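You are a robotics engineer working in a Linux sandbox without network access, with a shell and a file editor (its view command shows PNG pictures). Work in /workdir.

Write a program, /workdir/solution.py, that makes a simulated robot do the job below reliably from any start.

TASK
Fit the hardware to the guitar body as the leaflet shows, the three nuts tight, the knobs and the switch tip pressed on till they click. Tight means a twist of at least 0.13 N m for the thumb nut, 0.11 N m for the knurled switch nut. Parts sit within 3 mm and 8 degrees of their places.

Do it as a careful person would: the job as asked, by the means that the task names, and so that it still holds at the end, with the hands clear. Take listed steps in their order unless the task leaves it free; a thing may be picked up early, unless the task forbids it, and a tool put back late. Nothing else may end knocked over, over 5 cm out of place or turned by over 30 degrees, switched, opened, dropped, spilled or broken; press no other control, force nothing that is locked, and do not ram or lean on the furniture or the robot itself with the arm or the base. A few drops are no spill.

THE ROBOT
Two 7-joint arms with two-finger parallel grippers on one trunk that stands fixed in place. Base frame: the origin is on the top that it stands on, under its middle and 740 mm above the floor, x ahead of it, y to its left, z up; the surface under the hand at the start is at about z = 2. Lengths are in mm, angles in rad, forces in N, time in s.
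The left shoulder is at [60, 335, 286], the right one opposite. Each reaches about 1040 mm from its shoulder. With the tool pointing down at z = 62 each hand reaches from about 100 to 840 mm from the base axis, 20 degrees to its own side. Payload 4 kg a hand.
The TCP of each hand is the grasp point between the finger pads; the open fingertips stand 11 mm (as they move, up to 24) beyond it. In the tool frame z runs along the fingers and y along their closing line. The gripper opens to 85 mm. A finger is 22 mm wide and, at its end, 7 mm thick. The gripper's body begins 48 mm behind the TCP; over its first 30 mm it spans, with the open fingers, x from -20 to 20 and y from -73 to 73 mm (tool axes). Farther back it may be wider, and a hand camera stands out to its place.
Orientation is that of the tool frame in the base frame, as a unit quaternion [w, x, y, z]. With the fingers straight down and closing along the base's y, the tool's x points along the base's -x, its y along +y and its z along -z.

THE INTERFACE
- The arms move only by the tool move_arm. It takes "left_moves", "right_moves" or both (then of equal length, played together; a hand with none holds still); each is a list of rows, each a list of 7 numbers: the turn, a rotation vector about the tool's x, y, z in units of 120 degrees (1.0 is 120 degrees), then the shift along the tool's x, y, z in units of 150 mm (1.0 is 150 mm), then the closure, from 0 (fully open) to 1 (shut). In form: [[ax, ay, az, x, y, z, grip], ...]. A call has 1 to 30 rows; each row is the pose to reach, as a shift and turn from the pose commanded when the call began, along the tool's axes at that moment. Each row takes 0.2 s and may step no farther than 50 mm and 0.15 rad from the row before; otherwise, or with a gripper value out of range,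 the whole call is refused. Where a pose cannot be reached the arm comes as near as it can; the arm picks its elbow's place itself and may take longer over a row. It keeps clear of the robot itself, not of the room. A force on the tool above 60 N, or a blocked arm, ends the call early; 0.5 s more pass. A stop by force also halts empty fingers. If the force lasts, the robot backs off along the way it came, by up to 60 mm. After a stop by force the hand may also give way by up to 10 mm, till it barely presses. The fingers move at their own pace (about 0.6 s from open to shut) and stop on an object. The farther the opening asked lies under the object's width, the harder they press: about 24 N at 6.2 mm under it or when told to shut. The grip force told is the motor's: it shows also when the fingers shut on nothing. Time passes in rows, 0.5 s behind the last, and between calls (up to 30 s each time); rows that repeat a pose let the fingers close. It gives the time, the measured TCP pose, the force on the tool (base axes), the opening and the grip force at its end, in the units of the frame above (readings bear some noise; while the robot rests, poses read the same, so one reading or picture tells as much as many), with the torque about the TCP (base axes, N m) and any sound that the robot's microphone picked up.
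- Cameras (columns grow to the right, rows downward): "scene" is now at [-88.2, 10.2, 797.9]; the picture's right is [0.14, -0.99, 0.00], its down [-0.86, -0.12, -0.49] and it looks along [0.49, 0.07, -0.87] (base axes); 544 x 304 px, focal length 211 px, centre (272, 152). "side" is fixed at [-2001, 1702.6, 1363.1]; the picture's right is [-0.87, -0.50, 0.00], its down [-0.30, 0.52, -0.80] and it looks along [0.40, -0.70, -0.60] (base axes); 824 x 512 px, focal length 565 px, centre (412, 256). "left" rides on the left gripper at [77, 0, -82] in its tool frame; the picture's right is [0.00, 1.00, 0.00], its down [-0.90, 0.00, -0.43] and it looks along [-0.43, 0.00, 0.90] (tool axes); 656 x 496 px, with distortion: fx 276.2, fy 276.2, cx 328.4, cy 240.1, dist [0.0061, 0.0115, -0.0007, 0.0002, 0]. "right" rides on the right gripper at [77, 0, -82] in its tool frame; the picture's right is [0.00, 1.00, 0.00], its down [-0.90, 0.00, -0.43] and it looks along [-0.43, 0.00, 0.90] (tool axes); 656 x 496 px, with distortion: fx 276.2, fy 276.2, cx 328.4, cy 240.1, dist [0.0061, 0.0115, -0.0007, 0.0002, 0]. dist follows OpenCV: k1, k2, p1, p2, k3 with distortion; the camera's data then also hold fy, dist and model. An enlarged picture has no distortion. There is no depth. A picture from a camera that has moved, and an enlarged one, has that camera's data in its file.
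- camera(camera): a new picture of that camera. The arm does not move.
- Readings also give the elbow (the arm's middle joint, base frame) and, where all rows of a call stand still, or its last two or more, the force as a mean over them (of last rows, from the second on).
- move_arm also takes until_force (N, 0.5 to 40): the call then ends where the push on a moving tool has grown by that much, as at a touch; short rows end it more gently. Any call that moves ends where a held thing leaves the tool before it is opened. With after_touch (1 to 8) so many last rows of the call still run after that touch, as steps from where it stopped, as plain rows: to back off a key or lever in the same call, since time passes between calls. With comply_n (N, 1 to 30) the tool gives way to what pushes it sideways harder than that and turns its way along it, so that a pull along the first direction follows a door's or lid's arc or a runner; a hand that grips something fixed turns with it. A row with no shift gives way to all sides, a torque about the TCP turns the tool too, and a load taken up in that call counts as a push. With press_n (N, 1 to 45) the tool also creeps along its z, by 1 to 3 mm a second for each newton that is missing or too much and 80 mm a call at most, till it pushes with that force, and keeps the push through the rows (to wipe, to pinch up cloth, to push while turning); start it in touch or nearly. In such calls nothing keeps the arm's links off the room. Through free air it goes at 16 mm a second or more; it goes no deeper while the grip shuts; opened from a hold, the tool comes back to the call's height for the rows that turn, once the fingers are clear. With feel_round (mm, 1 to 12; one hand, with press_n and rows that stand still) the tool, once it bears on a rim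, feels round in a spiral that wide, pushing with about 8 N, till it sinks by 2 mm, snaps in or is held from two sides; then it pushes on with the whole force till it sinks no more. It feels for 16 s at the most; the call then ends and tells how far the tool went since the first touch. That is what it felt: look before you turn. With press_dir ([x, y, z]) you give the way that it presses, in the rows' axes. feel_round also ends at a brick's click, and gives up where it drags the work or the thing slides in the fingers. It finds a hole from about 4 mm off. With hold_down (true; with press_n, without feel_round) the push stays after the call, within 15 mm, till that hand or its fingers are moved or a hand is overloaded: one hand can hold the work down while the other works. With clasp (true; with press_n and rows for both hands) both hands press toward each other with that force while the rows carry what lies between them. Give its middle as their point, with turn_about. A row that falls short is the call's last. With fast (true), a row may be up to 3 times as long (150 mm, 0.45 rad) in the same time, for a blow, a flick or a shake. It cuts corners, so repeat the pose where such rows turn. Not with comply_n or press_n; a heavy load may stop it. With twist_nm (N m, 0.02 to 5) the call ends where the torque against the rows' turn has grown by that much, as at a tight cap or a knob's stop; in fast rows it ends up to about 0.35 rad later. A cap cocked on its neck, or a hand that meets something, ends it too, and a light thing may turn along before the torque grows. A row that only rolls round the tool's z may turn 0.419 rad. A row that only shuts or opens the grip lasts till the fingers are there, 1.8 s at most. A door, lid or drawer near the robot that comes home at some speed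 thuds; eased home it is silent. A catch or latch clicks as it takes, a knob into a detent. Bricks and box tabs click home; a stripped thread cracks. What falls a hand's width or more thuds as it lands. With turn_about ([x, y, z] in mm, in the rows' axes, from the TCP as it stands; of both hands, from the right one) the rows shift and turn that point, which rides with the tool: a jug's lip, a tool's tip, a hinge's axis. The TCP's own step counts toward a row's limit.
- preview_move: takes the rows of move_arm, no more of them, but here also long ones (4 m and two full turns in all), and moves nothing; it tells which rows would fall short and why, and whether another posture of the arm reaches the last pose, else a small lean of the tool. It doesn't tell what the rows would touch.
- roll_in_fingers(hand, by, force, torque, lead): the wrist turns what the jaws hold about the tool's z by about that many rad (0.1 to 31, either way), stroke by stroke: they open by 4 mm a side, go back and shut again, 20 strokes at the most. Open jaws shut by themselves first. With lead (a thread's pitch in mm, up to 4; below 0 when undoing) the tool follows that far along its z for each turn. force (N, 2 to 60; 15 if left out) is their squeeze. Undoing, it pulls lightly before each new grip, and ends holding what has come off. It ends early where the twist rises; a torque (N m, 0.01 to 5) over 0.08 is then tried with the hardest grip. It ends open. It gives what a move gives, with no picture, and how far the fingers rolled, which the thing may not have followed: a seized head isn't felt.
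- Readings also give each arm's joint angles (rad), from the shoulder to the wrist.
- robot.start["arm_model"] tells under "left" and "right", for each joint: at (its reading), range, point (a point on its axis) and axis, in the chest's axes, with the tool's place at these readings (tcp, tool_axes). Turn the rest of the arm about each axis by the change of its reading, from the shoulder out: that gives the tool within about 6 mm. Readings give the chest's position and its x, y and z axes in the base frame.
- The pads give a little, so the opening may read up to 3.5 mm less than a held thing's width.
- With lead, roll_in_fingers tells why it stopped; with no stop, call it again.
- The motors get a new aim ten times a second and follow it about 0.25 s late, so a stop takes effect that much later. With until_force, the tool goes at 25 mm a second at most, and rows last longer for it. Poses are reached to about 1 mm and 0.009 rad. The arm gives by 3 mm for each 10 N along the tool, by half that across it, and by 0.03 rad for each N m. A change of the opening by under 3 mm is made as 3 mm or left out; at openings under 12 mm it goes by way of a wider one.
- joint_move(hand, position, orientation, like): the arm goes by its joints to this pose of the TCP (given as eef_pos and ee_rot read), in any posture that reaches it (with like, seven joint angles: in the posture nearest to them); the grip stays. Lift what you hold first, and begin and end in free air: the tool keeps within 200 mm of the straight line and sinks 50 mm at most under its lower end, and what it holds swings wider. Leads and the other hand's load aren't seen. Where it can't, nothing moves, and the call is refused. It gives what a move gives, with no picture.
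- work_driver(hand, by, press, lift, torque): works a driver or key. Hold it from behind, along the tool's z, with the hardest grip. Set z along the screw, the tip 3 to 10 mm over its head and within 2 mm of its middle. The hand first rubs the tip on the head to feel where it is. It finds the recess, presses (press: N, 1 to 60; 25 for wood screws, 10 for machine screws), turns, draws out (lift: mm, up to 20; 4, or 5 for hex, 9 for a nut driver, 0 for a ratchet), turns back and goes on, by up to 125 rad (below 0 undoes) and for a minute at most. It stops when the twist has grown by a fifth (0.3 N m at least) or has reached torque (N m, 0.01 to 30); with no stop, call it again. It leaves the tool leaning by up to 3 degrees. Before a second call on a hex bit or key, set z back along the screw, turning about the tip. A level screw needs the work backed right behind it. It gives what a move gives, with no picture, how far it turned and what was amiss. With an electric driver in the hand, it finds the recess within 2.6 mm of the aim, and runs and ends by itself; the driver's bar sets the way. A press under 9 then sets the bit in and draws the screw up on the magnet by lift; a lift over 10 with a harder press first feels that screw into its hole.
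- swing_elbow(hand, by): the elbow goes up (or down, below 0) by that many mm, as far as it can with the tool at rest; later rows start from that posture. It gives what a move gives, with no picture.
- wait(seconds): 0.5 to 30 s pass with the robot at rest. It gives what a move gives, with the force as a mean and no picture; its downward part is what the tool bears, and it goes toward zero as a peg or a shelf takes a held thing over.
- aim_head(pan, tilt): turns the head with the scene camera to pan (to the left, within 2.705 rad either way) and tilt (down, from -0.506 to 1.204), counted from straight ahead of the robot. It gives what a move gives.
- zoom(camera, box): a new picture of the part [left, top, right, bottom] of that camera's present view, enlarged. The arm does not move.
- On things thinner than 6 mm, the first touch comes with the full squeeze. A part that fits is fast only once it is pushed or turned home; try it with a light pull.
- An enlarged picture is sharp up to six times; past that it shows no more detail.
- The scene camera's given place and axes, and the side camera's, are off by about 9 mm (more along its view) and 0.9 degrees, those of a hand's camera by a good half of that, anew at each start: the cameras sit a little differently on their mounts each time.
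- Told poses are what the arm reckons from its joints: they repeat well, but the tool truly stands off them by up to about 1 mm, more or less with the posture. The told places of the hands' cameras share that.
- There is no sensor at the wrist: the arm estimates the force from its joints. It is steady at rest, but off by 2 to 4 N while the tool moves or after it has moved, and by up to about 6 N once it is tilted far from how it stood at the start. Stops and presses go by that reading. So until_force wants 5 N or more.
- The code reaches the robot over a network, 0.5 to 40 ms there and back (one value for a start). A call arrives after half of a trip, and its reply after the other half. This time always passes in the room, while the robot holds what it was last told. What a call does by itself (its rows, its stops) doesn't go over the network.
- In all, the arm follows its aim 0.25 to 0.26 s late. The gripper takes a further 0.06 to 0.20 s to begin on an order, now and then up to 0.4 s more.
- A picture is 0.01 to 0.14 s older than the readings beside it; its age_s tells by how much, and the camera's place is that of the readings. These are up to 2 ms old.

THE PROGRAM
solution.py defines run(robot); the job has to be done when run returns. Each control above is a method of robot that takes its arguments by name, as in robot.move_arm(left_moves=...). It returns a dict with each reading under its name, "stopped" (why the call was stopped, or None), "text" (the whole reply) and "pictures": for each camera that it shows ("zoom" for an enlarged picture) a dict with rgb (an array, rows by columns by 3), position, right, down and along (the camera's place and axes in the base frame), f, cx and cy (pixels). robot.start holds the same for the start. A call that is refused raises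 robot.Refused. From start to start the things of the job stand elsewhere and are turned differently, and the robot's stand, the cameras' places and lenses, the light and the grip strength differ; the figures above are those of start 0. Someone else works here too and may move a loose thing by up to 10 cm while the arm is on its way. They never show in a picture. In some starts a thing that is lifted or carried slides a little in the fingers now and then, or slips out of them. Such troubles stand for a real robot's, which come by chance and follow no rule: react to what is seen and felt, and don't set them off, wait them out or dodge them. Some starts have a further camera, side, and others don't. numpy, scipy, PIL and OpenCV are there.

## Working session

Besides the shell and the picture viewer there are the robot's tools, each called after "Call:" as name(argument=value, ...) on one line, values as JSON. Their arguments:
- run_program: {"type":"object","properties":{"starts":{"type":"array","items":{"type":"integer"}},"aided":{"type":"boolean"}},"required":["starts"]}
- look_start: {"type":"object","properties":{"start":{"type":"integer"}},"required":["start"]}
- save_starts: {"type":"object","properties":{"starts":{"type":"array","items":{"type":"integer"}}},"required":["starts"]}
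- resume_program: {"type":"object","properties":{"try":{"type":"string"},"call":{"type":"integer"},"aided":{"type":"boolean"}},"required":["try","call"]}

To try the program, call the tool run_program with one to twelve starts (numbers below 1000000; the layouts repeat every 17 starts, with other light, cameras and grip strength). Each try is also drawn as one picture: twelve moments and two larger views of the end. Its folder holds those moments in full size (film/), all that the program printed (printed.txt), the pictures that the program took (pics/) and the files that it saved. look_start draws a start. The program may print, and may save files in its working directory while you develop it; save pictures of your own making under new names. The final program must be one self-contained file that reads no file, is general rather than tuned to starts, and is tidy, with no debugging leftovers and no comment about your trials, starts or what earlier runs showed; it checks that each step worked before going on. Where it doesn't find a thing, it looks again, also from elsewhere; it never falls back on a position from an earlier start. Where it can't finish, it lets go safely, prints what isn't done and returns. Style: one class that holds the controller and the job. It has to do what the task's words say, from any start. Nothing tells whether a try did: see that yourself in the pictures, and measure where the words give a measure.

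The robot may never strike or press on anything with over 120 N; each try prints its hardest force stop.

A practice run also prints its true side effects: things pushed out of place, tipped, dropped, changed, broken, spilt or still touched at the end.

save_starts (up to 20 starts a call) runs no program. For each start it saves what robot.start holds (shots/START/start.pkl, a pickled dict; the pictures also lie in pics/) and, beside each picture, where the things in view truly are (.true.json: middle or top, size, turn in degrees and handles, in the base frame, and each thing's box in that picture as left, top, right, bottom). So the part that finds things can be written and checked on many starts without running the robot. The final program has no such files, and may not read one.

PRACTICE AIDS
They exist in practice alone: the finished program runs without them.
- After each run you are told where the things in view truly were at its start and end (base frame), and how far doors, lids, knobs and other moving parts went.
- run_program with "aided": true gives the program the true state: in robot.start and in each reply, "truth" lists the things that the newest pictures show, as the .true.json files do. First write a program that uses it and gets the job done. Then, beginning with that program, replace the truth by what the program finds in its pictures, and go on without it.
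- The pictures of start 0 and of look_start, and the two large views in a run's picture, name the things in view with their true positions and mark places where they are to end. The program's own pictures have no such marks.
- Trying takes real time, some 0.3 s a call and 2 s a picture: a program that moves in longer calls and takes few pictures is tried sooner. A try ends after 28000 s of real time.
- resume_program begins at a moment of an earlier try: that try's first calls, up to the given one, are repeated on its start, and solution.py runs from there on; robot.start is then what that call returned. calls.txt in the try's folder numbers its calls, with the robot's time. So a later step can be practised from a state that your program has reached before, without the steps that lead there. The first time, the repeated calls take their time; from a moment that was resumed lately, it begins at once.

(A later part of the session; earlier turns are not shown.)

```bash
cd /workdir/dev; cat src/50_views.py src/60_bench.py; cat logged.py; cat sl.sh
```

```text
    # --------------------------------------------------------------- cameras

    def picture(self, hand, box):
        """An enlarged picture of a box in a hand camera's view; the arm is at rest in free air."""
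        view = view_of(self.robot.zoom(camera=hand, box=[float(edge) for edge in box])["pictures"]["zoom"])
        self.aim[hand] = view.tool = view.eye @ np.linalg.inv(CAMERA_MOUNT)
        self.bias[hand] = view.tool[:3, 3] - self.state[hand + "_eef_pos"]
        view.eye, view.hand, view.opening = view.tool @ self.mount[hand], hand, self.opening(hand)
        return view

    def look(self, hand, point, radius):
        """A picture from where the hand stands, just wide enough for a ball round the point."""
        lens = self.robot.start["pictures"][hand]
        height, width = lens["rgb"].shape[:2]
        x, y, depth = within(self.reading(hand) @ self.mount[hand], point)
        half = np.clip(lens["f"] * radius * np.sqrt(x * x + y * y + depth * depth) / depth ** 2,
                       height / 12, height / 2.1) * np.array([width / height, 1])
        middle = np.clip(lens["f"] * np.array([x, y]) / depth + [lens["cx"], lens["cy"]], half, [width, height] - half)
        return self.picture(hand, [*(middle - half), *(middle + half)])

    def calibrate(self, hand):
        """Finds how a camera sits on its hand, from its pictures of the finger pads."""
        def edges(view, _):
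            return pad_edges(view.opening)

        side, fits = 1 if hand == "left" else -1, []
        for bearing, lean in ((0.2, -0.5), (0.7, -0.3), (-0.5, -0.1)):
            self.travel(hand, self.from_polar(hand, [side * bearing, 400, 330, 0, lean, 0]), FULL_OPENING)
            views = [self.picture(hand, box) for box in PAD_BOXES[:-1]]
            self.play(hand, [self.aim[hand]] * 8, 30)
            views.append(self.picture(hand, PAD_BOXES[-1]))
            for view in views:
                view.eye = CAMERA_MOUNT
            across = np.arange(-13, 13.1, 0.7)
            poses = search(views, frame(origin=np.arange(-15, 15.1, 1.5)[:, None] * CAMERA_MOUNT[:3, 2]),
                           grid(across, across, [0]) @ CAMERA_MOUNT[:3, :3].T, edges, np.zeros(3), 1.0)
            for pose in poses[:2]:
                pose = fit(views, pose, edges, np.zeros(3), [9, 9, 9, 0.012, 0.012, 0.012],
                           [1.5, 1, 0.7, 0.5, 0.35, 0.25, 0.2, 0.15])
                fits.append((np.divide(*edge_support(views, pose, edges, 0.15)), pose))
            share, pose = max(fits, key=lambda pair: pair[0])
            if share > 0.62:
                break
        self.mount[hand] = np.linalg.inv(pose) @ CAMERA_MOUNT
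        self.set_fingers(hand, FULL_OPENING)

    def viewpoint(self, hand, point, distance, wish, taken):
        """The cost and the pose of the tool for seeing a point from near a direction, and from none taken before."""
        outward = unit((point - self.shoulder[hand]) * [1, 1, 0])
        roll, lean, sway = grid(np.arange(18) * np.pi / 9, np.arange(-0.6, 0.91, 0.15), [-0.3, 0, 0.3]).T
        tilt = -lean[:, None] * np.cross(UP, outward) + sway[:, None] * outward
        axes = np.array([self.aim[hand][:3, :3], *(turn(tilt) @ turn(roll[:, None] * UP) @ TOOL_DOWN)])
        lines = unit(SIGHT_LINES[:3] if self.held[hand] else SIGHT_LINES)
        attitude, line, spare = grid(range(len(axes)), range(len(lines)), [0, 50, 120]).astype(int).T
        effort = np.linalg.norm(rotvec(axes @ axes[0].T), axis=1)[attitude]
        directions = -(axes[attitude] @ lines[line, :, None])[..., 0]
        eyes = point + (distance + spare)[:, None] * directions
        poses = frame(axes[attitude], eyes - axes[attitude] @ CAMERA_MOUNT[:3, 3])
        cost = self.strain(hand, poses) + 8 * angle_between(directions, unit(wish)) ** 2 + spare / 50
        cost += tilt_of(poses) ** 2 + (1.5 if self.held[hand] else 0.5) * effort
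        cost += 0.3 * self.setbacks * self.random.random(len(axes))[attitude]
        for direction in taken:
            cost += 40 * np.maximum(0, 0.55 - angle_between(directions, direction)) ** 2
        order = np.argsort(cost)[:np.isfinite(cost).sum()]
        for first in range(0, len(order), 300):
            some = order[first:first + 300]
            sight = point + 12 * UP + np.arange(30, distance, 10)[:, None, None] * directions[some]
            some = some[(sight[..., 2] > self.wide[cells(sight)]).all(0) | (first > 2000)]
            some = some[self.headroom(hand, poses[some]) > 18]
            if len(some):
                return cost[some[0]], poses[some[0]]
        return np.inf, None

    def views_of(self, point, radius, distance, wishes, hands=HANDS):
        """Pictures of a ball round the point, one from near each direction, by the hand that is better placed."""
        if len(hands) > 1:
            hands = sorted(hands, key=lambda hand: self.viewpoint(hand, point, distance, np.mean(wishes, 0), [])[0]
                           + 0.7 * self.parked[hand])
        views, taken = [], []
        for hand, _ in product(hands, range(len(wishes) + 2)):
            pose = self.viewpoint(hand, point, distance, wishes[len(views)], taken)[1]
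            if pose is not None:
                taken.append(unit((pose @ CAMERA_MOUNT)[:3, 3] - point))
                if self.fly(hand, pose, None if self.held[hand] else FULL_OPENING):
                    views.append(self.look(hand, point, radius))
            if len(views) == len(wishes):
                break
        return views

    def stereo(self, point, radius, hands=HANDS):
        """Two close-ups of a ball round the point."""
        aside = self.aim[hands[0]][:3, 1] if self.held[hands[0]] else np.array([0.0, 1.0, 0.0])
        views = self.views_of(point, radius, 185, [UP + 0.3 * aside, UP - 0.3 * aside], hands)
        if len(views) < 2:
            raise RuntimeError("no hand can look at the place")
        return views

    # ------------------------------------------------------------- the bench

    def overview(self):
        """Roughly where the body lies, as the head's camera sees it."""
        views = []
        for hand in HANDS:
            self.park(hand)
        for pan in (-0.7, 0.0, 0.7):
            self.robot.aim_head(pan=pan, tilt=1.0)
            views.append(view_of(self.robot.camera(camera="scene")["pictures"]["scene"]))
        ahead = (np.abs(self.places[..., 0] - 350) < 250) & (np.abs(self.places[..., 1]) < 850)
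        return self.match_body(views, ahead, 15)[:3, 3]

    @staticmethod
    def match_body(views, allowed, degrees):
        contrast, pose = best_match(chart(views, BODY_HEIGHT)["teal"], outline_points(BODY_OUTLINE),
                                    np.radians(np.arange(0, 360, degrees)), 20, allowed)
        if contrast < 0.2:
            raise RuntimeError("the body is not to be seen")
        return shifted(pose, BODY_HEIGHT * UP)

    def survey(self, middle):
        """Pictures from high up that cover the bench on both sides of a point."""
        views, wish = [], UP + 0.12 * min(self.setbacks, 3) * unit(self.random.normal(size=3) * [1, 1, 0])
        for row, offset in enumerate(range(-500, 501, 200)):
            for x in (500, 215) if row % 2 else (215, 500):
                views += self.views_of(np.array([x, middle[1] + offset, 10.0]), 175, 400, [wish])
        return views

    def distances(self, point):
        return np.linalg.norm(self.places[..., :2] - point[:2], axis=2)

    def find_bench(self):
        """Finds the body, the leaflet, the boards and the loose parts."""
        middle = self.overview() if self.body is None else self.leaflet[:3, 3] - [180, 0, 0]
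        views = self.survey(middle)
        body = self.match_body(views, self.distances(middle) < 260, 4)
        maps = chart(views, 16.0)
        beside = ~area(carry(body, BODY_OUTLINE), MAP_CELL)
        contrast, leaflet = best_match(
            maps["paper"], grid(np.arange(0, 14, 2), np.arange(-LEAFLET_HALF_WIDTH, LEAFLET_HALF_WIDTH + 1, 2), [0]),
            np.radians(np.arange(-10, 11)), 14, beside & (self.distances(body[:3, 3]) < 480))
        if contrast < 0.3:
            raise RuntimeError("the leaflet is not to be seen")
        self.body, self.leaflet, self.boards, self.loose, self.bumps = body, leaflet, [], [], []
        self.map_bench(maps)
        self.draw_heights()
        closer = self.find_boards(maps["brown"], beside & self.work_area)
        self.measure_body(views)
        self.take_stock(views + closer, 8)

    def map_bench(self, maps):
        """Marks out where parts may lie, and how high the leaflet, the wall and the things of other jobs stand."""
        depth, aside, _ = np.moveaxis(within(self.leaflet, self.places), -1, 0)
        leaflet = (depth > -6) & (np.abs(aside) < LEAFLET_HALF_WIDTH + 8)
        outside = np.abs(aside) > WORK_HALF_WIDTH
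        self.marked = cv2.morphologyEx(maps["sharp"], cv2.MORPH_OPEN, np.ones((3, 3), np.uint8)) > 0.45
        self.clutter = np.select(
            [depth > WALL_DISTANCE, leaflet, (np.abs(aside) > WORK_HALF_WIDTH + 120) & (depth > -25),
             outside & (~maps["seen"] | grown(maps["foreign"] > 0.6, 2)), outside & grown(maps["sharp"] > 0.45, 2)],
            [2000, LEAFLET_HEIGHT * ramp(depth, -6, LEAFLET_HALF_DEPTH - 6) + 5, LEAFLET_HEIGHT, CLUTTER_HEIGHT, 25])
        self.work_area = (np.abs(aside) < WORK_HALF_WIDTH + 25) & (depth < WALL_DISTANCE - 30) & ~leaflet
        self.work_area &= (aside < WORK_HALF_WIDTH) & (self.places[..., 0] > 30)
        for centre in (*self.shoulder.values(), HEAD_POLE):
            self.work_area &= self.distances(centre) > 60

    def find_boards(self, brown, allowed):
        """Finds the two boards that parts lie on by their colour; returns the closer views they are measured in."""
        closer = []
        for _ in range(2):
            contrast, guess = best_match(brown, outline_points(BOARD_CORNERS), np.radians(range(-30, 31, 3)), 12, allowed)
            if contrast < 0.15:
                break
            allowed = allowed & (self.distances(guess[:3, 3]) > 200)
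            views = self.views_of(guess[:3, 3] + BOARD_SIZE[2] * UP, 175, 320, [UP + [0.25, 0, 0], UP - [0.25, 0, 0]])
            poses = search(views, guess @ frame(turn(np.radians(range(-5, 6))[:, None] * UP)),
                           grid(range(-30, 31, 2), range(-30, 31, 2), [0]), board_edges, np.zeros(3), 2.5)
            fits = [fit(views, pose, board_edges, np.zeros(3), [5, 5, 1e-3, 1e-4, 1e-4, 0.03], [5, 3, 2, 1, 0.7])
                    for pose in [guess, *poses[:3]]]
            self.boards.append(max(fits, key=lambda board: edge_support(views, board, board_edges, 0.6)[0]))
            closer += views
        self.draw_heights()
        return closer

    def measure_body(self, views, hands=HANDS):
        """Refines the body's pose, first in the views that it was found in, then in close-ups."""
        edges = body_edges(self.done, np.zeros(3), 200)
        self.body = fit(views, self.body, edges, np.zeros(3), [5, 5, 1, 1e-4, 1e-4, 0.03], [6, 4, 2.5, 1.5, 1])
        views = [view for x in (-65, 85) for view in self.stereo(carry(self.body, [x, 0, 0]), 115, hands)]
        edges = body_edges(self.done, np.zeros(3), 200)
        self.body = fit(views, self.body, edges, np.zeros(3), [3, 3, 2, 1e-4, 1e-4, 0.02], [3, 2, 1.2, 0.7, 0.5])
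        self.draw_heights()
        if np.divide(*edge_support(views, self.body, edges, 0.5)) < 0.35:
            raise RuntimeError("the body is not where it seemed to be")

    # ----------------------------------------------------------- loose parts

    def sure_parts(self):
        return [part for part in self.loose if part.share > SURELY]

    def missing(self, kind):
        return kind.count - sum(thing.kind is kind for thing in self.sure_parts() + self.done)

    def take_stock(self, views, misses):
        """Examines the likeliest spots in the views till each kind is complete or too many showed nothing."""
        levels = cv2.erode(np.minimum(self.tight[::MAP_CELL, ::MAP_CELL], self.body[2, 3]), disc(12))
        maps = chart(views, cv2.GaussianBlur(cv2.dilate(levels, disc(12)), (0, 0), 3) + 9)
        body = area(carry(self.body, BODY_OUTLINE), MAP_CELL)
        maps["dark"] *= np.where(grown(body, 11) & grown(~body, 5), 0.3, 1).astype(np.float32)
        fixed = [carry(self.body @ place, solid.rims[0]) for solid, place in SOCKETS]
        fixed += [carry(self.body @ step.home, step.kind.skin) for step in self.done]
        for kind in KINDS:
            glare = 0.8 if kind is HUMBUCKER else 0.3
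            layer = sum(maps[name] * (1 if name == kind.colour else glare) for name in PART_COLOURS)
            yaws = [0] if kind.round else np.radians(np.arange(0, 180, 12))
            tried, failures = np.zeros(MAP_SHAPE, bool), 0
            while self.missing(kind) > 0 and failures < misses:
                known = covered(np.vstack(fixed + [carry(part.pose, part.kind.skin) for part in self.sure_parts()]), 5)
                contrast, guess = best_match(layer * ~known, kind.skin, yaws, 8, self.work_area & ~known & ~tried)
                if contrast < 0.12:
                    break
                tried |= covered(carry(guess, np.vstack([share * kind.skin for share in (0, 0.3, 0.6, 1)])), 5)
                failures += self.examine(guess[:3, 3], kind, 12 + kind.radius / 4) is None

    def floors(self, point, kind):
        """The heights at which a part near the point may rest."""
        body = area(carry(self.body, BODY_OUTLINE))[cells(point + grid([-1, 0, 1], [-1, 0, 1], [0]) * kind.radius)]
        levels = list(self.body[2, 3] + np.arange(-14, 22, 7)) if body.any() else []
        return levels + ([] if body.all() else [0, BOARD_SIZE[2] - 0.5] + [PEG_SHOULDER] * (kind is SWITCH_RING))

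    def examine(self, point, kind, doubt):
        """Measures the part within the doubt of a point, likely one of this kind, and notes it among the loose."""
        rivals = [other for other in KINDS if (other.colour, other.round) == (kind.colour, kind.round)]
        point = np.array([*point[:2], np.median(self.floors(point, kind)) + 6])
        radius = max(other.radius for other in rivals) + doubt + 6
        views = self.views_of(point, radius, 185, [UP + [0, 0.3, 0], UP - [0, 0.3, 0]])
        if len(views) < 2:
            return None
        part = find_pose(views, kind, point, self.floors(point, kind), doubt)
        if part.share < 0.65:
            part = likeliest([part] + [find_pose(views, other, point, self.floors(point, other), doubt)
                                       for other in rivals if other is not kind])
        if part.share > PERHAPS and (part.share < SURELY or part.pose[2, 2] < 0.75):
            point, axis = carry(part.pose, part.kind.middle), part.pose[:3, 2] * (-1 if kind.round else 1)
            wish = UP + 0.7 * unit(axis * [1, 1, 0] + [1e-3, 0, 0])
            views += self.views_of(point, part.kind.radius + 14, 185, [wish], [views[0].hand])
            part = find_pose(views, part.kind, point, [carry(part.pose, part.kind.hull)[:, 2].min()], 6)
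        if part.share < PROBABLY or (kind.round and colour_shares(views, part.kind, part.pose)[kind.colour] < 0.35):
            return None
        return self.note(part)

    def note(self, part):
        """Adds a part to the loose ones, in place of any that was thought to lie there."""
        middle = carry(part.pose, part.kind.middle)
        if part.kind.round:
            part.pose = frame(turn(swing(UP, part.pose[:3, 2])), part.pose[:3, 3])
        if part.kind is SWITCH_RING and abs(middle[2] - PEG_SHOULDER) < 4:
            self.bumps.append(grid(np.arange(-6, 7), np.arange(-6, 7), [PEG_HEIGHT]) + middle * [1, 1, 0])
        self.loose = [other for other in self.loose
                      if np.linalg.norm(carry(other.pose, other.kind.middle) - middle) > 8] + [part]
        around = covered(carry(part.pose, part.kind.skin), 14)
        self.marked = self.marked & ~around
        self.clutter[around & (self.clutter <= CLUTTER_HEIGHT)
                     & (np.abs(within(self.leaflet, self.places)[..., 1]) > WORK_HALF_WIDTH)] = 0
        self.draw_heights()
        return part

    def forget(self, part):
        self.loose = [other for other in self.loose if other is not part]
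        self.last_seen = part.pose[:3, 3]
        self.draw_heights()

    def loose_parts(self, kind):
        """The known loose parts of a kind; if there is none, it is sought, first near where one was last."""
        def known():
            return [part for part in self.loose if part.kind is kind]

        if self.last_seen is not None:
            point, self.last_seen = self.last_seen * [1, 1, 0] + 15 * UP, None
            self.take_stock(self.views_of(point, 150, 330, [UP + [0.25, 0, 0], UP - [0.25, 0, 0]]), 3)
        if not known():
            self.take_stock(self.survey(self.leaflet[:3, 3]), 8)
        if not known():
            self.find_bench()
        if not known():
            raise RuntimeError("it is nowhere to be seen")
        return known()


# ---- development logging
import pickle, time, traceback, re
np.set_printoptions(precision=2, suppress=True, linewidth=250)
LOG=open('log.txt','w'); VIEWS=[]; DEPTH=[0]
def say(*a): print(' '*DEPTH[0]+' '.join(str(x) for x in a),file=LOG,flush=True)
def brief(x):
    if isinstance(x,np.ndarray):
        if x.shape==(4,4): return f"<{x[:3,3]} z{x[:3,2]} yaw{np.degrees(np.arctan2(x[1,0],x[0,0])):.2f}>"
        return str(x) if x.size<8 else f"arr{x.shape}"
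    if isinstance(x,SimpleNamespace):
        if hasattr(x,'skin'): return x.name
        if hasattr(x,'rgb'): return f"v{getattr(x,'index','')}"
        if hasattr(x,'depth'): return f"step{[s is x for s in STEPS].index(True)}"
        return '{'+' '.join(f"{k}={brief(v)}" for k,v in vars(x).items())+'}'
    if isinstance(x,(list,tuple)): return '['+' '.join(brief(v) for v in x[:13])+']'
    if isinstance(x,float): return f"{x:.3f}".rstrip('0')
    return 'fn' if callable(x) else str(x)
class Abort(Exception): pass
class Rec:
    def __init__(s,r): s._r=r; s.start=r.start; s.Refused=r.Refused; s.nz=0; s.n=0; s.t=0; s.truth=[]
    def __getattr__(s,n):
        f=getattr(s._r,n)
        def g(**k):
            try: o=f(**k)
            except s.Refused as e: say('REFUSED',n,e); raise
            s.n+=1; s.t=o.get('t',getattr(s,'t',0))
            if s.t>6200 or s.nz>480: raise Abort('too long')
            if n=='preview_move':
                if 'short' in o['text']: say('PREVIEW',len(list(k.values())[0]),o['text'][:250])
                return o
            if n=='zoom': s.nz+=1; s.truth=o.get('truth') or []
            h=k.get('hand') or ('left' if 'left_moves' in k else 'right')
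            opt={a:b for a,b in k.items() if not a.endswith('moves')}
            extra={a:b for a,b in o.items() if not a.startswith(('left','right','chest','head')) and a not in('text','pictures','t','truth','stopped','stops so far') and not a.startswith('stopped')}
            if n in('move_arm','roll_in_fingers','joint_move') and (opt or o.get('stopped') or extra):
                say(f"#{s.n} {n} {h} {brief(list(opt.values()))} -> t{o['t']} {o[h+'_eef_pos']} F{o[h+'_force']} M{o[h+'_moment']} w{o[h+'_grip_width']} STOP={str(o.get('stopped'))[:95]} {extra}")
                if n=='roll_in_fingers' or 'press_n' in k: say('   TEXT',' | '.join(l for l in o['text'].split('\n') if not l.startswith(('left_','right_','chest','head','t:','truth','left joints','right joints'))) [:700])
            return o
        return g
def traced(f,name,method):
    def g(*a,**k):
        args=brief(list(a[1:] if method else a)+list(k.values()))
        if name in NEST: say(f"{name} {args}"+(f" #{a[0].robot.n} t{getattr(a[0].robot,'t',0)} cpu{time.process_time():.0f}" if method else '')); DEPTH[0]+=1
        try: r=f(*a,**k)
        except RuntimeError as e:
            if name in NEST: say('!!',e)
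            raise
        finally: DEPTH[0]-=name in NEST
        if name in NEST:
            if r is not None: say(' =',brief(r))
        else: say(f"{name} {args} = {brief(r)}")
        if name in AFTER: say(' ',AFTER[name](r,*a))
        return r
    return g
def truth_of(f,kind,p):
    c=[t for t in f.robot.truth if t['name']==kind.name]
    if not c: return ''
    t=min(c,key=lambda t:np.linalg.norm(np.array(t['centre'])-p)); return f"TRUE {t['centre']} yaw{t['yaw']} T{t['tilt']} z{t['foot_top_z']}"
NEST='calibrate find_bench find_boards measure_body take_stock examine attempt plan drag pick check_grip set_down locate_place insert bear_down screw_down press_home inspect withdraw'.split()
AFTER=dict(calibrate=lambda r,f,h:f"mount {f.mount[h][:3,3]-CAMERA_MOUNT[:3,3]}",
  measure_body=lambda r,f,*a:f"body {brief(f.body)} boards {brief(f.boards)} leaflet {brief(f.leaflet)}",
  pick=lambda r,f,p:f"width {f.opening(p.hand)} inhand {brief(np.linalg.inv(f.held[p.hand].grip))}",
  check_grip=lambda r,f,h:f"inhand {brief(np.linalg.inv(f.held[h].grip))} "+truth_of(f,f.held[h].kind,f.aim[h][:3,3])+f" est {carry(f.aim[h]@np.linalg.inv(f.held[h].grip),f.held[h].kind.middle)}",
  examine=lambda r,f,p,k,*a:"examined "+(truth_of(f,r.kind,r.pose[:3,3])+f" est {carry(r.pose,r.kind.middle)} {r.kind.name} {r.share:.2f} z{r.pose[:3,2]}" if r else f"nothing for {k.name} at {p}"),
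  inspect=lambda r,f,s,p:"inspected "+(f"{r.share:.2f} {within(p.home,r.pose[:3,3])} " if r else 'NONE ')+truth_of(f,s.kind,p.home[:3,3])+f" home {carry(p.home,s.kind.middle)} fast={p.fast}")
for _n in NEST+['seat_of','unwind']:
    if hasattr(GuitarFitter,_n): setattr(GuitarFitter,_n,traced(getattr(GuitarFitter,_n),_n,True))
_pic=GuitarFitter.picture
def _picture(f,hand,box):
    before=f.aim[hand]; v=_pic(f,hand,box); v.index=f.robot.nz-1
    VIEWS.append(dict(index=v.index,hand=hand,tool=v.tool,eye=v.eye,focal=v.focal,centre=v.centre,opening=v.opening,joints=f.state[hand+'_joint angles'],call=f.robot.n))
    d=v.tool[:3,3]-before[:3,3]
    say(f"pic v{v.index} {hand} at {v.tool[:3,3].round()} tilt{np.degrees(tilt_of(v.tool)):.0f} aimerr {d} q{np.round(f.state[hand+'_joint angles'],1)}")
    return v
GuitarFitter.picture=_picture
_es=edge_support
def edge_support(views,pose,edges,tolerance=0.3):
    r=_es(views,pose,edges,tolerance)
    if 'part_edges' not in edges.__qualname__: say(f"support {edges.__qualname__[:12]} {r[0]:.0f}/{r[1]:.0f}={r[0]/(r[1]+1e-9):.2f}")
    return r
find_pose=traced(find_pose,'find_pose',False)
_refit=refit
def refit(views,kind,pose,spread,reaches):
    r=_refit(views,kind,pose,spread,reaches)
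    if spread[0]!=5: say(f"refit {brief(views)} moved {r.pose[:3,3]-pose[:3,3]} rot {np.degrees(rotvec(r.pose@np.linalg.inv(pose)))} share {r.share:.2f}")
    return r
_fly=GuitarFitter.fly
def _fly2(f,hand,goal,opening=None):
    r=_fly(f,hand,goal,opening)
    if not r: say('FLY failed',hand,brief(goal),'strain',f.strain(hand,goal),'at',brief(f.reading(hand)),f.state[hand+'_joint angles'])
    return r
GuitarFitter.fly=_fly2
_fif=find_in_fingers
def find_in_fingers(view,kind,pose,downs):
    r=_fif(view,kind,pose,downs); say(f"infingers moved {carry(r.pose,kind.middle)-carry(pose,kind.middle)} rot {np.degrees(rotvec(r.pose@np.linalg.inv(pose)))} share {r.share:.2f}"); return r
def run(robot):
    f=GuitarFitter(Rec(robot))
    if 'TWEAK' in globals(): TWEAK(f)
    try: f.run()
    except Exception: say(traceback.format_exc()); print(traceback.format_exc()[-600:])
    finally:
        pickle.dump(dict(views=VIEWS,body=f.body,mount=f.mount,boards=f.boards,leaflet=f.leaflet),open('log.pkl','wb')); say('END done',len(f.done),'t',f.robot.t,'cpu',time.process_time(),'calls',f.robot.n,'pics',f.robot.nz)
#!/bin/bash
# short log: sl.sh RUN [from-regex] [lines]
sed -n "/${2:-^attempt}/,\$p" /workdir/runs/$1/log.txt | grep -vE "^ *(find_pose|seat_of|pick \[|plan \[|take_stock|examine \[|pic |unwind|refit|PREVIEW|TEXT|locate_place|insert|check_grip|= <|= \{kind|bear_down|screw_down|press_home|inspect \[|= True|= False|set_down)|joint_move|move_arm \w+ \[\] .*STOP=None \{\}|STOP=None \{\}|STOP=None \{'stops so far[^,]*,[^,]*\}" | sed -E "s/,? ?'stopped in row[^}]*\}/}/; s/stopped in row [0-9]+ \((left|right) hand\): //; s/the force on the tool changed by as much as was asked[^{]*/FORCE /; s/; the command[^{]*/ /; s/M\[[^]]*\] //; s/merit=[0-9.]* //; s/^ +/ /; s/, /,/g; s/  +/ /g; s/'stops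 so far': '[^']*'//; s/'the (left|right) tool went since the first touch'/went/" | cut -c1-${4:-230} | head -${3:-100}
```

```bash
cd /workdir/dev; ./sl.sh 016_start365 "^attempt .step10" 130 220
```

```text
attempt [step10] #893 t1884.3 cpu276
 = {part={kind=thumb nut pose=<[311.88 212.42 1.78] z[-0. 0. 1.] yaw0.00> share=0.681} hand=right width=17.8 pose=<[311.77 212.47 26.99] z[ 0. -0. -1.] yaw60.00> gap=6. direct=True cost=0.504}
 width 17.5 inhand <[ 0. -0. 25.21] z[-0. 0. -1.] yaw60.00>
 support body_edges.< 85/109=0.78
 infingers moved [-0.17 0.03 -0.06] rot [0.03 0.8 0. ] share 0.52
 inhand <[-0.08 0.02 25.15] z[-0.01 0. -1. ] yaw60.00> TRUE [176.0,-50.0,94.0] yaw-40.0 T1 z[88.0,100.0] est [175.56 -49.87 93.63]
 !! it cannot be fitted from this grip
 !! it cannot be fitted from this grip
attempt [step10] #912 t1911.9 cpu279
 examined TRUE [372.0,-183.0,8.0] yaw-84.0 T0 z[2.0,14.0] est [ 370.91 -183.84 7.78] thumb nut 0.70 z[-0. -0. 1.]
attempt [step10] #926 t1952.4 cpu280
 = {part={kind=thumb nut pose=<[ 370.93 -183.82 1.78] z[-0. -0. 1.] yaw-0.00> share=0.695} hand=right width=17.8 pose=<[ 370.85 -183.9 26.99] z[ 0. 0. -1.] yaw105.00> gap=6. direct=True cost=0.733}
 width 17.5 inhand <[-0. -0. 25.21] z[ 0. -0. -1.] yaw105.00>
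 support body_edges.< 86/112=0.76
 infingers moved [0.15 0.03 0.17] rot [ 0.1 0.35 -0. ] share 0.56
 inhand <[ 0.19 0.02 25.39] z[-0.01 0. -1. ] yaw105.00> TRUE [176.0,-49.0,93.0] yaw-115.0 T0 z[87.0,100.0] est [175.55 -49.44 92.88]
 #946 move_arm right [8.] -> t1980.9 [175.5,-49.9,91.4] F[0.4,0.3,1.1] w17.5 STOP=FORCE {}
 #947 move_arm right [10. [0.001 -0.004 1.] 3] -> t1992.4 [172.1,-49.3,89.2] F[0.8,-0.5,0.3] w17.5 STOP=it sank and bears again,or is held from two sides {went: [-3.7,0.6,-2.0]}
 #948 roll_in_fingers right [right 25. 15. 0.19 1.] -> t2053.9 [171.8,-50.2,86.7] F[-0.6,-1.1,0.2] w26.5 STOP=None {'fingers rolled': 16.406,'strokes': 6}
 #949 roll_in_fingers right [right 25. 15. 0.19 1.] -> t2123.6 [171.4,-50.4,84.4] F[0.9,-1.2,-1.5] w26.5 STOP=None {'fingers rolled': 15.708,'strokes': 6}
 #950 roll_in_fingers right [right 25. 15. 0.19 1.] -> t2170.4 [171.4,-50.7,84.2] F[2.0,-0.5,0.0] w26.5 STOP=the twist at the wrist rose to the torque asked for {'fingers rolled': 5.411,'strokes': 5}
 examined TRUE [172.0,-50.0,66.0] yaw-130.0 T0 z[60.0,72.0] est [171.21 -50.25 65.41] thumb nut 0.66 z[-0.01 0.01 1. ]
 inspected NONE TRUE [172.0,-50.0,66.0] yaw-130.0 T0 z[60.0,72.0] home [175.74 -49.62 65.05] fast=True
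 !! it does not sit on its place
attempt [step10] #964 t2182.0 cpu290
 = {part={kind=thumb nut pose=<[171.26 -50.32 59.41] z[-0.01 0.01 1. ] yaw0.00> share=0.659} hand=right width=17.8 pose=<[171.04 -50.03 85.62] z[ 0.01 -0.01 -1. ] yaw135.00> gap=6. direct=True cost=1.52}
 #972 move_arm right [14.] -> t2203.4 [172.0,-51.8,86.6] F[1.8,-2.9,2.7] w18.0 STOP=FORCE {}
 !! it does not come free
 !! it does not come free
attempt [step10] #974 t2206.9 cpu292
 examined TRUE [331.0,-235.0,6.0] yaw-86.0 T88 z[-2.0,14.0] est [ 331.76 -235.2 5.31] switch tip 0.76 z[0.99 0.15 0.06]
 examined nothing for thumb nut at [278. 276. 0.]
 examined nothing for thumb nut at [298. 272. 0.]
 examined nothing for thumb nut at [ 58. -16. 0.]
 = {part={kind=thumb nut pose=<[192.16 407.54 -0.51] z[-0.01 0. 1. ] yaw0.00> share=0.684} hand=right width=17.8 pose=<[192.02 406.97 27.9 ] z[-0.08 0.33 -0.94] yaw-74.80> gap=6. direct=False cost=8.373}
 width 18.0 inhand <[ 9.04 -0. 26.94] z[-0.34 0. -0.94] yaw-75.87>
 #1043 move_arm right [8.] -> t2359.6 [243.8,-200.1,30.4] F[0.1,-0.7,0.5] w18.0 STOP=FORCE {}
 examined TRUE [244.0,-200.0,8.0] yaw-94.0 T0 z[2.0,14.0] est [ 243.07 -200.52 8.68] thumb nut 0.68 z[ 0. -0.01 1. ]
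attempt [step10] #1052 t2372.5 cpu311
 = {part={kind=thumb nut pose=<[ 243.07 -200.48 2.68] z[ 0. -0.01 1. ] yaw0.00> share=0.676} hand=left width=17.8 pose=<[ 243.08 -200.62 27.89] z[-0. 0.01 -1. ] yaw-60.00> gap=6. direct=True cost=1.266}
 width 17.5 inhand <[-0. -0. 25.21] z[-0. -0. -1.] yaw-60.00>
 support body_edges.< 35/109=0.32
 infingers moved [-0.4 0.05 -0.23] rot [-0.21 0.89 0. ] share 0.59
 inhand <[-0.31 0.08 24.98] z[-0.02 -0. -1. ] yaw-60.00> TRUE [175.0,-49.0,93.0] yaw-109.0 T0 z[87.0,99.0] est [174.99 -49.73 93.4 ]
 #1077 move_arm left [8.] -> t2420.2 [175.2,-50.8,97.4] F[2.2,-1.6,2.2] w17.5 STOP=FORCE {}
 #1078 move_arm left [10. [0.004 0.002 1.] 3] -> t2437.2 [180.5,-49.7,96.9] F[1.4,3.1,9.7] w17.5 STOP=None {went: [4.9,1.1,-0.3]}
 #1080 roll_in_fingers left [left 25. 15. 0.19 1.] -> t2460.0 [179.3,-50.1,95.8] F[2.8,-0.7,1.5] w0.0 STOP=the grip shut on nothing {'fingers rolled': 3.84,'strokes': 2}
 examined TRUE [172.0,-52.0,66.0] yaw-129.0 T0 z[60.0,72.0] est [172.34 -52.19 65.37] thumb nut 0.64 z[-0.01 0.01 1. ]
 inspected NONE TRUE [172.0,-52.0,66.0] yaw-129.0 T0 z[60.0,72.0] home [175.13 -50.43 66.04] fast=False
 !! it does not sit on its place
attempt [step10] #1094 t2473.2 cpu323
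 = {part={kind=thumb nut pose=<[172.43 -52.28 59.37] z[-0.01 0.01 1. ] yaw0.01> share=0.636} hand=right width=17.8 pose=<[172.05 -51.9 85.58] z[ 0.01 -0.01 -1. ] yaw-60.00> gap=6. direct=True cost=1.953}
 #1104 move_arm right [14.] -> t2511.3 [172.1,-52.5,87.3] F[0.5,-2.4,-1.8] w18.0 STOP=FORCE {}
 !! it does not come free
 !! it does not come free
attempt [step10] #1106 t2514.6 cpu325
 examined nothing for thumb nut at [200. -42. 0.]
 examined nothing for thumb nut at [ 218. -312. 0.]
 examined nothing for thumb nut at [ 218. -326. 0.]
 examined nothing for thumb nut at [200. -44. 0.]
 examined nothing for thumb nut at [ 60. -18. 0.]
 examined nothing for thumb nut at [412. -28. 0.]
 examined nothing for thumb nut at [426. 44. 0.]
 examined nothing for thumb nut at [412. 514. 0.]
 examined nothing for thumb nut at [48. 26. 0.]
 examined nothing for thumb nut at [ 310. -240. 0.]
 examined nothing for thumb nut at [636. 240. 0.]
 find_bench [] #1268 t2845.9 cpu373
 find_boards [arr(650,1400) arr(650,1400)] #1310 t2920.7 cpu385
 support board_edges 604/780=0.78
 support board_edges 604/780=0.78
 support board_edges 605/780=0.78
 support board_edges 604/780=0.77
 support board_edges 523/687=0.76
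 support board_edges 523/687=0.76
 support board_edges 523/687=0.76
 support board_edges 526/687=0.77
 = [v292 v293 v294 v295]
 measure_body [[v280 v281 v282 v283 v284 v285 v286 v287 v288 v289 v290 v291]] #1325 t2957.1 cpu389
 support body_edges.< 826/2586=0.32
 !! the body is not where it seemed to be
 !! the body is not where it seemed to be
 !! the body is not where it seemed to be
 !! the body is not where it seemed to be
attempt [step10] #1338 t2975.6 cpu393
 examined TRUE [435.0,266.0,9.0] yaw-92.0 T0 z[0.0,18.0] est [434.82 265.8 8.35] cream tone knob 0.61 z[0. 0.01 1. ]
 examined TRUE [359.0,218.0,11.0] yaw-84.0 T0 z[2.0,20.0] est [359.08 217.32 10.96] cream tone knob 0.61 z[-0. 0.01 1. ]
 examined TRUE [170.0,297.0,9.0] yaw-122.0 T0 z[0.0,18.0] est [170.05 296.62 8.79] black volume knob 0.66 z[-0. -0. 1.]
 examined TRUE [360.0,444.0,9.0] yaw40.0 T0 z[0.0,18.0] est [359.66 443.49 8.53] black volume knob 0.63 z[-0. -0.01 1. ]
 examined nothing for thumb nut at [198. -44. 0.]
 examined TRUE [331.0,-235.0,6.0] yaw-86.0 T88 z[-2.0,14.0] est [ 331.86 -235.23 5.37] switch tip 0.80 z[0.99 0.15 0.06]
 examined nothing for thumb nut at [ 62. -16. 0.]
 examined nothing for thumb nut at [154. 14. 0.]
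 find_bench [] #1454 t3226.4 cpu431
 FLY failed left <[ 185.47 -404.12 326.43] z[ 0.38 -0.49 -0.78] yaw-156.42> strain 0.3683751461929158 at <[ 205.84 -106.26 340.41] z[ 0. -0. -1.] yaw-71.70> [1.415,0.354,0.253,1.319,-0.086,1.477,0.082]
 FLY failed right <[188.36 441.69 303.71] z[ 0.37 0.5 -0.78] yaw106.85> strain 0.6061549474052685 at <[205.54 106.57 339.34] z[ 0. 0. -1.] yaw71.77> [1.19,0.36,-0.089,1.309,0.035,1.471,-0.024]
 find_boards [arr(650,1400) arr(650,1400)] #1505 t3310.8 cpu445
 support board_edges 596/855=0.70
 support board_edges 597/855=0.70
 support board_edges 596/855=0.70
 support board_edges 596/855=0.70
 support board_edges 641/910=0.70
 support board_edges 640/910=0.70
 support board_edges 642/910=0.71
 support board_edges 642/910=0.71
 = [v344 v345 v346 v347]
 measure_body [[v332 v333 v334 v335 v336 v337 v338 v339 v340 v341 v342 v343]] #1519 t3346.3 cpu449
 support body_edges.< 1489/2053=0.73
 body <[261.22 -10.58 45.43] z[ 0. -0. 1.] yaw1.05> boards [<[ 374.11 -315.72 -0. ] z[-0. 0. 1.] yaw-0.08> <[412.14 354.44 -0. ] z[0. 0. 1.] yaw0.16>] leaflet <[532. 10. 0.] z[0. 0. 1.] yaw0.00>
 examined TRUE [435.0,266.0,9.0] yaw-92.0 T0 z[0.0,18.0] est [434.6 265.58 8.55] cream tone knob 0.58 z[0. 0.01 1. ]
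 examined TRUE [359.0,218.0,11.0] yaw-84.0 T0 z[2.0,20.0] est [358.51 217.65 10.13] cream tone knob 0.56 z[0. 0. 1.]
 examined TRUE [360.0,444.0,9.0] yaw40.0 T0 z[0.0,18.0] est [359.48 443.53 7.98] black volume knob 0.60 z[0. 0.01 1. ]
 examined TRUE [170.0,297.0,9.0] yaw-122.0 T0 z[0.0,18.0] est [170.14 296.5 7.83] black volume knob 0.64 z[-0.01 0.02 1. ]
 examined nothing for thumb nut at [198. -44. 0.]
 examined TRUE [331.0,-235.0,6.0] yaw-86.0 T88 z[-2.0,14.0] est [ 331.14 -235.41 4.98] switch tip 0.82 z[0.99 0.15 0.04]
 examined nothing for thumb nut at [ 64. -14. 0.]
 !! it is nowhere to be seen
 !! it is nowhere to be seen
attempt [step10] #1582 t3452.1 cpu484
 examined nothing for thumb nut at [196. -42. 0.]
 examined nothing for thumb nut at [ 530. -258. 0.]
 examined nothing for thumb nut at [328. 432. 0.]
 examined nothing for thumb nut at [154. 50. 0.]
 examined nothing for thumb nut at [ 528. -280. 0.]
 examined nothing for thumb nut at [ 528. -306. 0.]
 examined nothing for thumb nut at [ 528. -334. 0.]
 examined nothing for thumb nut at [ 530. -374. 0.]
 find_bench [] #1683 t3631.2 cpu512
 find_boards [arr(650,1400) arr(650,1400)] #1719 t3679.2 cpu524
 support board_edges 572/851=0.67
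```

```bash
cd /workdir/dev; for r in /workdir/runs/01[2-6]_start*; do echo == $r; grep -E "^attempt|press_n|move_arm \w+ \[10\. |move_arm \w+ \[8\.\]" $r/log.txt 2>/dev/null | grep -B2 "\[10\. " | grep -v "^--" | sed -E "s/,? ?'stopped in row[^}]*\}/}/; s/stopped in row [0-9]+ \((left|right) hand\): //; s/the force on the tool changed by as much as was asked[^{]*/FORCE /; s/M\[[^]]*\] //; s/'stops so far': '[^']*'//; s/'the (left|right) tool went since the first touch'/went/; s/ +/ /g" | cut -c1-200 | awk '/^attempt/{s=$2} /\[8\.\]/{p=$7 $8 $9} /\[10\. /{ $1="";$2="";$3=""; print s, p, $0}' | cut -c1-190; done
```

```text
== /workdir/runs/012_start0
 [370.1,-73.2,83.6]    [10. [0.07 -0.01 0.997] 3] -> t1031.2 [372.3, -86.0, 96.1] F[1.9, 2.0, 5.5] w4.0 STOP=None {went: [2.0, -13.2, 12.8]}
== /workdir/runs/012_start7
== /workdir/runs/013_start0
== /workdir/runs/014_start1
 [430.7,90.0,79.7]    [10. [0.006 0.001 1.] 3] -> t587.7 [429.7, 89.4, 79.3] F[-0.3, 1.3, 1.1] w17.6 STOP=it sank and bears again, or is held from two sides; the commande {went: [-1.0, -0.7,
 [199.3,279.0,88.9]    [10. [0.502 -0.008 0.865] 3] -> t1559.1 [196.7, 280.6, 78.0] F[1.5, -1.0, -0.3] w21.6 STOP=it sank and bears again, or is held from two sides; the commanded {went: [-2
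== /workdir/runs/014_start10
 [322.8,19.5,91.6]    [10. [0.005 -0.002 1.] 3] -> t386.8 [322.4, 20.0, 91.2] F[-0.8, -0.6, 0.6] w18.1 STOP=it sank and bears again, or is held from two sides; the commanded {went: [-0.4, 0.
 [405.2,15.9,92.4]    [10. [0.006 -0.004 1.] 3] -> t646.5 [405.0, 15.6, 92.1] F[0.1, 0.5, 1.6] w17.8 STOP=it sank and bears again, or is held from two sides; the commande {went: [-0.2, -0.3,
 [267.5,-26.5,86.5]    [10. [-0.002 0.008 1.] 3] -> t884.3 [267.3, -28.5, 76.2] F[-0.3, -0.8, 4.3] w21.5 STOP=it sank and bears again, or is held from two sides; the commande {went: [-0.3, -
== /workdir/runs/014_start2
 [371.3,114.0,92.8]    [10. [0.337 -0. 0.941] 3] -> t448.7 [370.6, 114.2, 72.6] F[2.7, 1.6, 8.0] w20.0 STOP=None {went: [-1.1, 0.1, -0.7]}
 [405.7,114.2,93.0]    [10. [0.004 0.001 1.] 3] -> t568.5 [405.3, 114.7, 93.0] F[0.1, -0.7, -1.8] w17.7 STOP=it sank and bears again, or is held from two sides; the commanded {went: [-0.3, 1
== /workdir/runs/014_start3
 [329.1,167.3,84.9]    [10. [0.001 -0.013 1.] 3] -> t627.1 [328.6, 168.0, 72.2] F[-0.3, -0.5, 0.6] w17.6 STOP=it sank and bears again, or is held from two sides; the commanded {went: [-0.4, 
 [402.7,168.1,84.1]    [10. [0.002 -0.001 1.] 3] -> t1212.1 [400.8, 168.5, 72.5] F[1.1, -0.3, 1.0] w17.6 STOP=it sank and bears again, or is held from two sides; the commanded {went: [-1.6, 
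 [258.0,264.3,87.5]    [10. [0.337 -0.003 0.941] 3] -> t1874.7 [257.5, 263.9, 78.3] F[-0.8, -0.2, -0.4] w21.6 STOP=it sank and bears again, or is held from two sides; the commanded {went: [-
== /workdir/runs/014_start4
 [221.3,143.1,86.4]    [10. [-0.018 -0.003 1.] 3] -> t473.9 [220.9, 143.2, 77.4] F[0.7, 0.3, 3.1] w21.6 STOP=it sank and bears again, or is held from two sides; the commande {went: [-0.3, -0
 [248.1,207.3,87.8]    [10. [0.171 0.005 0.985] 3] -> t542.9 [247.2, 207.6, 77.0] F[0.1, 0.5, -0.2] w21.6 STOP=it sank and bears again, or is held from two sides; the commanded {went: [-0.8,
 [259.4,111.2,85.5]    [10. [-0.012 -0.004 1.] 3] -> t616.0 [259.1, 111.5, 76.1] F[1.0, 0.0, 2.2] w21.6 STOP=it sank and bears again, or is held from two sides; the commanded {went: [-0.2, 0
== /workdir/runs/014_start5
 [437.0,-62.3,80.5]    [10. [0.003 -0.003 1.] 3] -> t1031.2 [435.9, -63.5, 80.3] F[-3.5, -1.1, 2.4] w18.7 STOP=it sank and bears again, or is held from two sides; the commande {went: [-1.2, 
== /workdir/runs/014_start6
 [309.2,212.0,92.5]    [10. [-0.004 0.001 1.] 3] -> t525.5 [309.0, 211.9, 91.9] F[2.4, -0.3, 2.0] w17.8 STOP=it sank and bears again, or is held from two sides; the commanded {went: [-0.1, -
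 [390.9,211.2,92.6]    [10. [0.004 -0.001 1.] 3] -> t799.8 [391.6, 211.2, 91.4] F[3.1, -1.2, 1.4] w17.8 STOP=it sank and bears again, or is held from two sides; the commanded {went: [0.5, 0.
 [259.4,161.5,85.7]    [10. [0.164 -0. 0.986] 3] -> t1041.2 [259.3, 161.6, 76.8] F[1.6, -0.7, 4.5] w21.5 STOP=it sank and bears again, or is held from two sides; the commanded {went: [0.0, 0
== /workdir/runs/014_start8
 [124.5,-116.6,83.1]    [10. [-0.002 -0.003 1.] 3] -> t733.2 [124.9, -116.2, 73.9] F[-1.5, 1.1, 1.8] w21.6 STOP=it sank and bears again, or is held from two sides; the commanded {went: [0.3,
== /workdir/runs/015_start340
== /workdir/runs/015_start341
== /workdir/runs/015_start342
== /workdir/runs/015_start343
== /workdir/runs/015_start344
== /workdir/runs/015_start345
 [336.5,68.9,75.7]    [10. [-0.018 -0.005 1.] 3] -> t697.8 [337.2, 67.5, 62.9] F[0.6, -1.3, -0.1] w70.0 STOP=it sank and bears again, or is held from two sides; the commande {went: [0.7, -1.
== /workdir/runs/015_start346
== /workdir/runs/015_start347
== /workdir/runs/015_start351
== /workdir/runs/015_start352
== /workdir/runs/015_start354
== /workdir/runs/015_start356
== /workdir/runs/016_start357
 [365.3,-76.2,75.8]    [10. [0.341 0.002 0.94] 3] -> t565.2 [365.0, -74.3, 65.1] F[-0.6, -2.0, 0.0] w70.1 STOP=it sank and bears again, or is held from two sides; the commanded {went: [-0.6,
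 [457.7,-110.5,74.1]    [10. [0.005 -0.009 1.] 3] -> t763.2 [456.5, -112.1, 69.9] F[0.8, 1.1, 1.8] w31.6 STOP=it sank and bears again, or is held from two sides; the commande {went: [-1.3, -
 [457.1,-111.7,80.4]    [10. [0.007 -0.002 1.] 3] -> t1114.1 [456.7, -111.6, 80.1] F[1.5, 1.7, 0.1] w17.7 STOP=it sank and bears again, or is held from two sides; the commande {went: [-0.4, 
 [324.5,115.7,91.6]    [10. [0.004 0. 1.] 3] -> t1330.5 [324.2, 114.7, 91.4] F[1.1, 0.6, 1.3] w17.7 STOP=it sank and bears again, or is held from two sides; the commande {went: [-0.4, -0.7, 
 [406.1,115.1,92.4]    [10. [0.003 -0.003 1.] 3] -> t1545.0 [406.0, 114.6, 91.9] F[0.6, 1.8, -0.3] w17.7 STOP=it sank and bears again, or is held from two sides; the commande {went: [-0.2, -
== /workdir/runs/016_start358
 [328.2,219.3,76.0]    [10. [-0.011 -0. 1.] 3] -> t499.3 [327.5, 217.9, 62.7] F[0.4, -0.6, 2.1] w70.0 STOP=it sank and bears again, or is held from two sides; the commande {went: [-0.4, -1.4
 [430.4,90.2,79.3]    [10. [-0.001 0.002 1.] 3] -> t1009.3 [430.5, 90.3, 77.0] F[-5.6, -6.2, 9.4] w17.6 STOP=None {went: [0.2, 0.2, -2.3]}
 [280.7,305.2,92.1]    [10. [0.001 -0.002 1.] 3] -> t1293.5 [280.7, 306.6, 90.7] F[-1.5, -1.0, 0.7] w17.6 STOP=it sank and bears again, or is held from two sides; the commande {went: [0.1, 1
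 [362.0,311.8,92.3]    [10. [-0. -0.002 1.] 3] -> t1538.4 [362.0, 311.6, 91.8] F[0.3, 0.0, 2.1] w17.6 STOP=it sank and bears again, or is held from two sides; the commanded {went: [0.1, -0.2
== /workdir/runs/016_start360
 [457.2,-12.4,80.2]    [10. [-0.002 0.004 1.] 3] -> t984.2 [456.8, -12.7, 79.5] F[-0.8, -0.1, 1.6] w17.9 STOP=it sank and bears again, or is held from two sides; the commande {went: [-0.4, -
 [323.7,214.5,92.7]    [10. [0.006 0. 1.] 3] -> t1214.3 [323.5, 214.3, 92.3] F[1.2, 1.6, 1.1] w17.6 STOP=it sank and bears again, or is held from two sides; the commanded {went: [-0.2, -0.2,
 [405.6,214.3,91.7]    [10. [-0.003 -0.004 1.] 3] -> t1499.8 [405.9, 214.5, 91.2] F[1.4, 1.1, 1.2] w17.6 STOP=it sank and bears again, or is held from two sides; the commanded {went: [0.3, 0
 [264.6,262.0,87.3]    [10. [0.161 -0.003 0.987] 3] -> t1865.8 [263.9, 262.2, 77.7] F[1.8, 1.7, 2.5] w21.6 STOP=it sank and bears again, or is held from two sides; the commanded {went: [-0.4
== /workdir/runs/016_start362
 [337.0,68.6,76.3]    [10. [-0.03 0. 1.] 3] -> t537.0 [336.7, 67.0, 62.9] F[-1.0, 0.1, -0.3] w69.9 STOP=it sank and bears again, or is held from two sides; the commande {went: [-0.5, -2.0, -
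 [342.6,-26.5,74.5]    [10. [0.144 -0.004 0.99] 3] -> t591.3 [342.2, -28.4, 63.9] F[-0.1, 1.4, 0.5] w69.9 STOP=it sank and bears again, or is held from two sides; the commande {went: [-0.1, 
== /workdir/runs/016_start364
 [457.2,-111.7,80.0]    [10. [0.002 -0.001 1.] 3] -> t1182.6 [457.8, -111.4, 79.3] F[0.3, 0.6, 1.0] w18.4 STOP=it sank and bears again, or is held from two sides; the commande {went: [0.8, 0
 [324.1,113.8,93.0]    [10. [-0. 0.004 1.] 3] -> t1410.5 [324.2, 114.0, 92.5] F[-2.4, 0.1, 3.5] w17.6 STOP=it sank and bears again, or is held from two sides; the commanded {went: [0.1, 0.2,
 [405.3,114.1,92.2]    [10. [-0.002 -0.001 1.] 3] -> t1668.0 [404.9, 114.3, 91.7] F[-0.7, 1.1, 1.5] w17.6 STOP=it sank and bears again, or is held from two sides; the commanded {went: [-0.6,
 [233.7,94.6,86.4]    [10. [-0.181 -0.007 0.983] 3] -> t2021.7 [233.3, 94.2, 76.6] F[0.5, 0.2, 2.8] w21.6 STOP=it sank and bears again, or is held from two sides; the commande {went: [-0.3, 
== /workdir/runs/016_start365
 [403.1,79.7,79.1]    [10. [-0.003 0.007 1.] 3] -> t1697.7 [402.8, 79.4, 78.6] F[0.0, 0.4, -0.9] w17.5 STOP=it sank and bears again, or is held from two sides; the commande {went: [-0.4, -0.
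 [175.5,-49.9,91.4]    [10. [0.001 -0.004 1.] 3] -> t1992.4 [172.1, -49.3, 89.2] F[0.8, -0.5, 0.3] w17.5 STOP=it sank and bears again, or is held from two sides; the commande {went: [-3.7, 0
 [175.2,-50.8,97.4]    [10. [0.004 0.002 1.] 3] -> t2437.2 [180.5, -49.7, 96.9] F[1.4, 3.1, 9.7] w17.5 STOP=None {went: [4.9, 1.1, -0.3]}
== /workdir/runs/016_start369
 [457.1,-112.1,79.8]    [10. [0.003 -0.003 1.] 3] -> t1251.9 [456.0, -112.9, 79.4] F[0.4, 1.6, 2.7] w18.8 STOP=it sank and bears again, or is held from two sides; the commande {went: [-1.1, 
 [324.2,113.8,92.1]    [10. [0.004 -0.002 1.] 3] -> t1574.5 [324.0, 113.3, 92.0] F[-1.1, 3.3, 4.5] w17.6 STOP=it sank and bears again, or is held from two sides; the commande {went: [-0.1, -
 [406.6,113.9,91.2]    [10. [0.001 -0.002 1.] 3] -> t1912.2 [406.2, 114.1, 91.1] F[1.3, 5.0, 0.8] w17.6 STOP=it sank and bears again, or is held from two sides; the commanded {went: [-0.4, 0
 [237.9,94.1,86.9]    [10. [0.511 -0.001 0.859] 3] -> t2201.6 [237.7, 94.1, 77.8] F[0.9, 0.5, 2.0] w21.6 STOP=it sank and bears again, or is held from two sides; the commanded {went: [-0.3, 
 [251.0,175.8,80.7]    [10. [0.431 -0. 0.902] 3] -> t2298.6 [251.2, 174.5, 72.4] F[3.1, 3.2, 3.0] w21.6 STOP=it sank and bears again, or is held from two sides; the commande {went: [0.1, -1.
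 [273.2,66.6,84.2]    [10. [-0.011 0. 1.] 3] -> t2365.1 [272.6, 66.5, 74.9] F[0.8, 4.4, 1.1] w22.0 STOP=it sank and bears again, or is held from two sides; the commanded {went: [-0.6, -0.2, 
== /workdir/runs/016_start371
 [236.5,-594.3,81.3]    [10. [-0.023 -0.003 1.] 3] -> t753.5 [236.8, -592.9, 68.6] F[-0.7, -1.0, 1.3] w38.1 STOP=it sank and bears again, or is held from two sides; the commande {went: [0.1,
```

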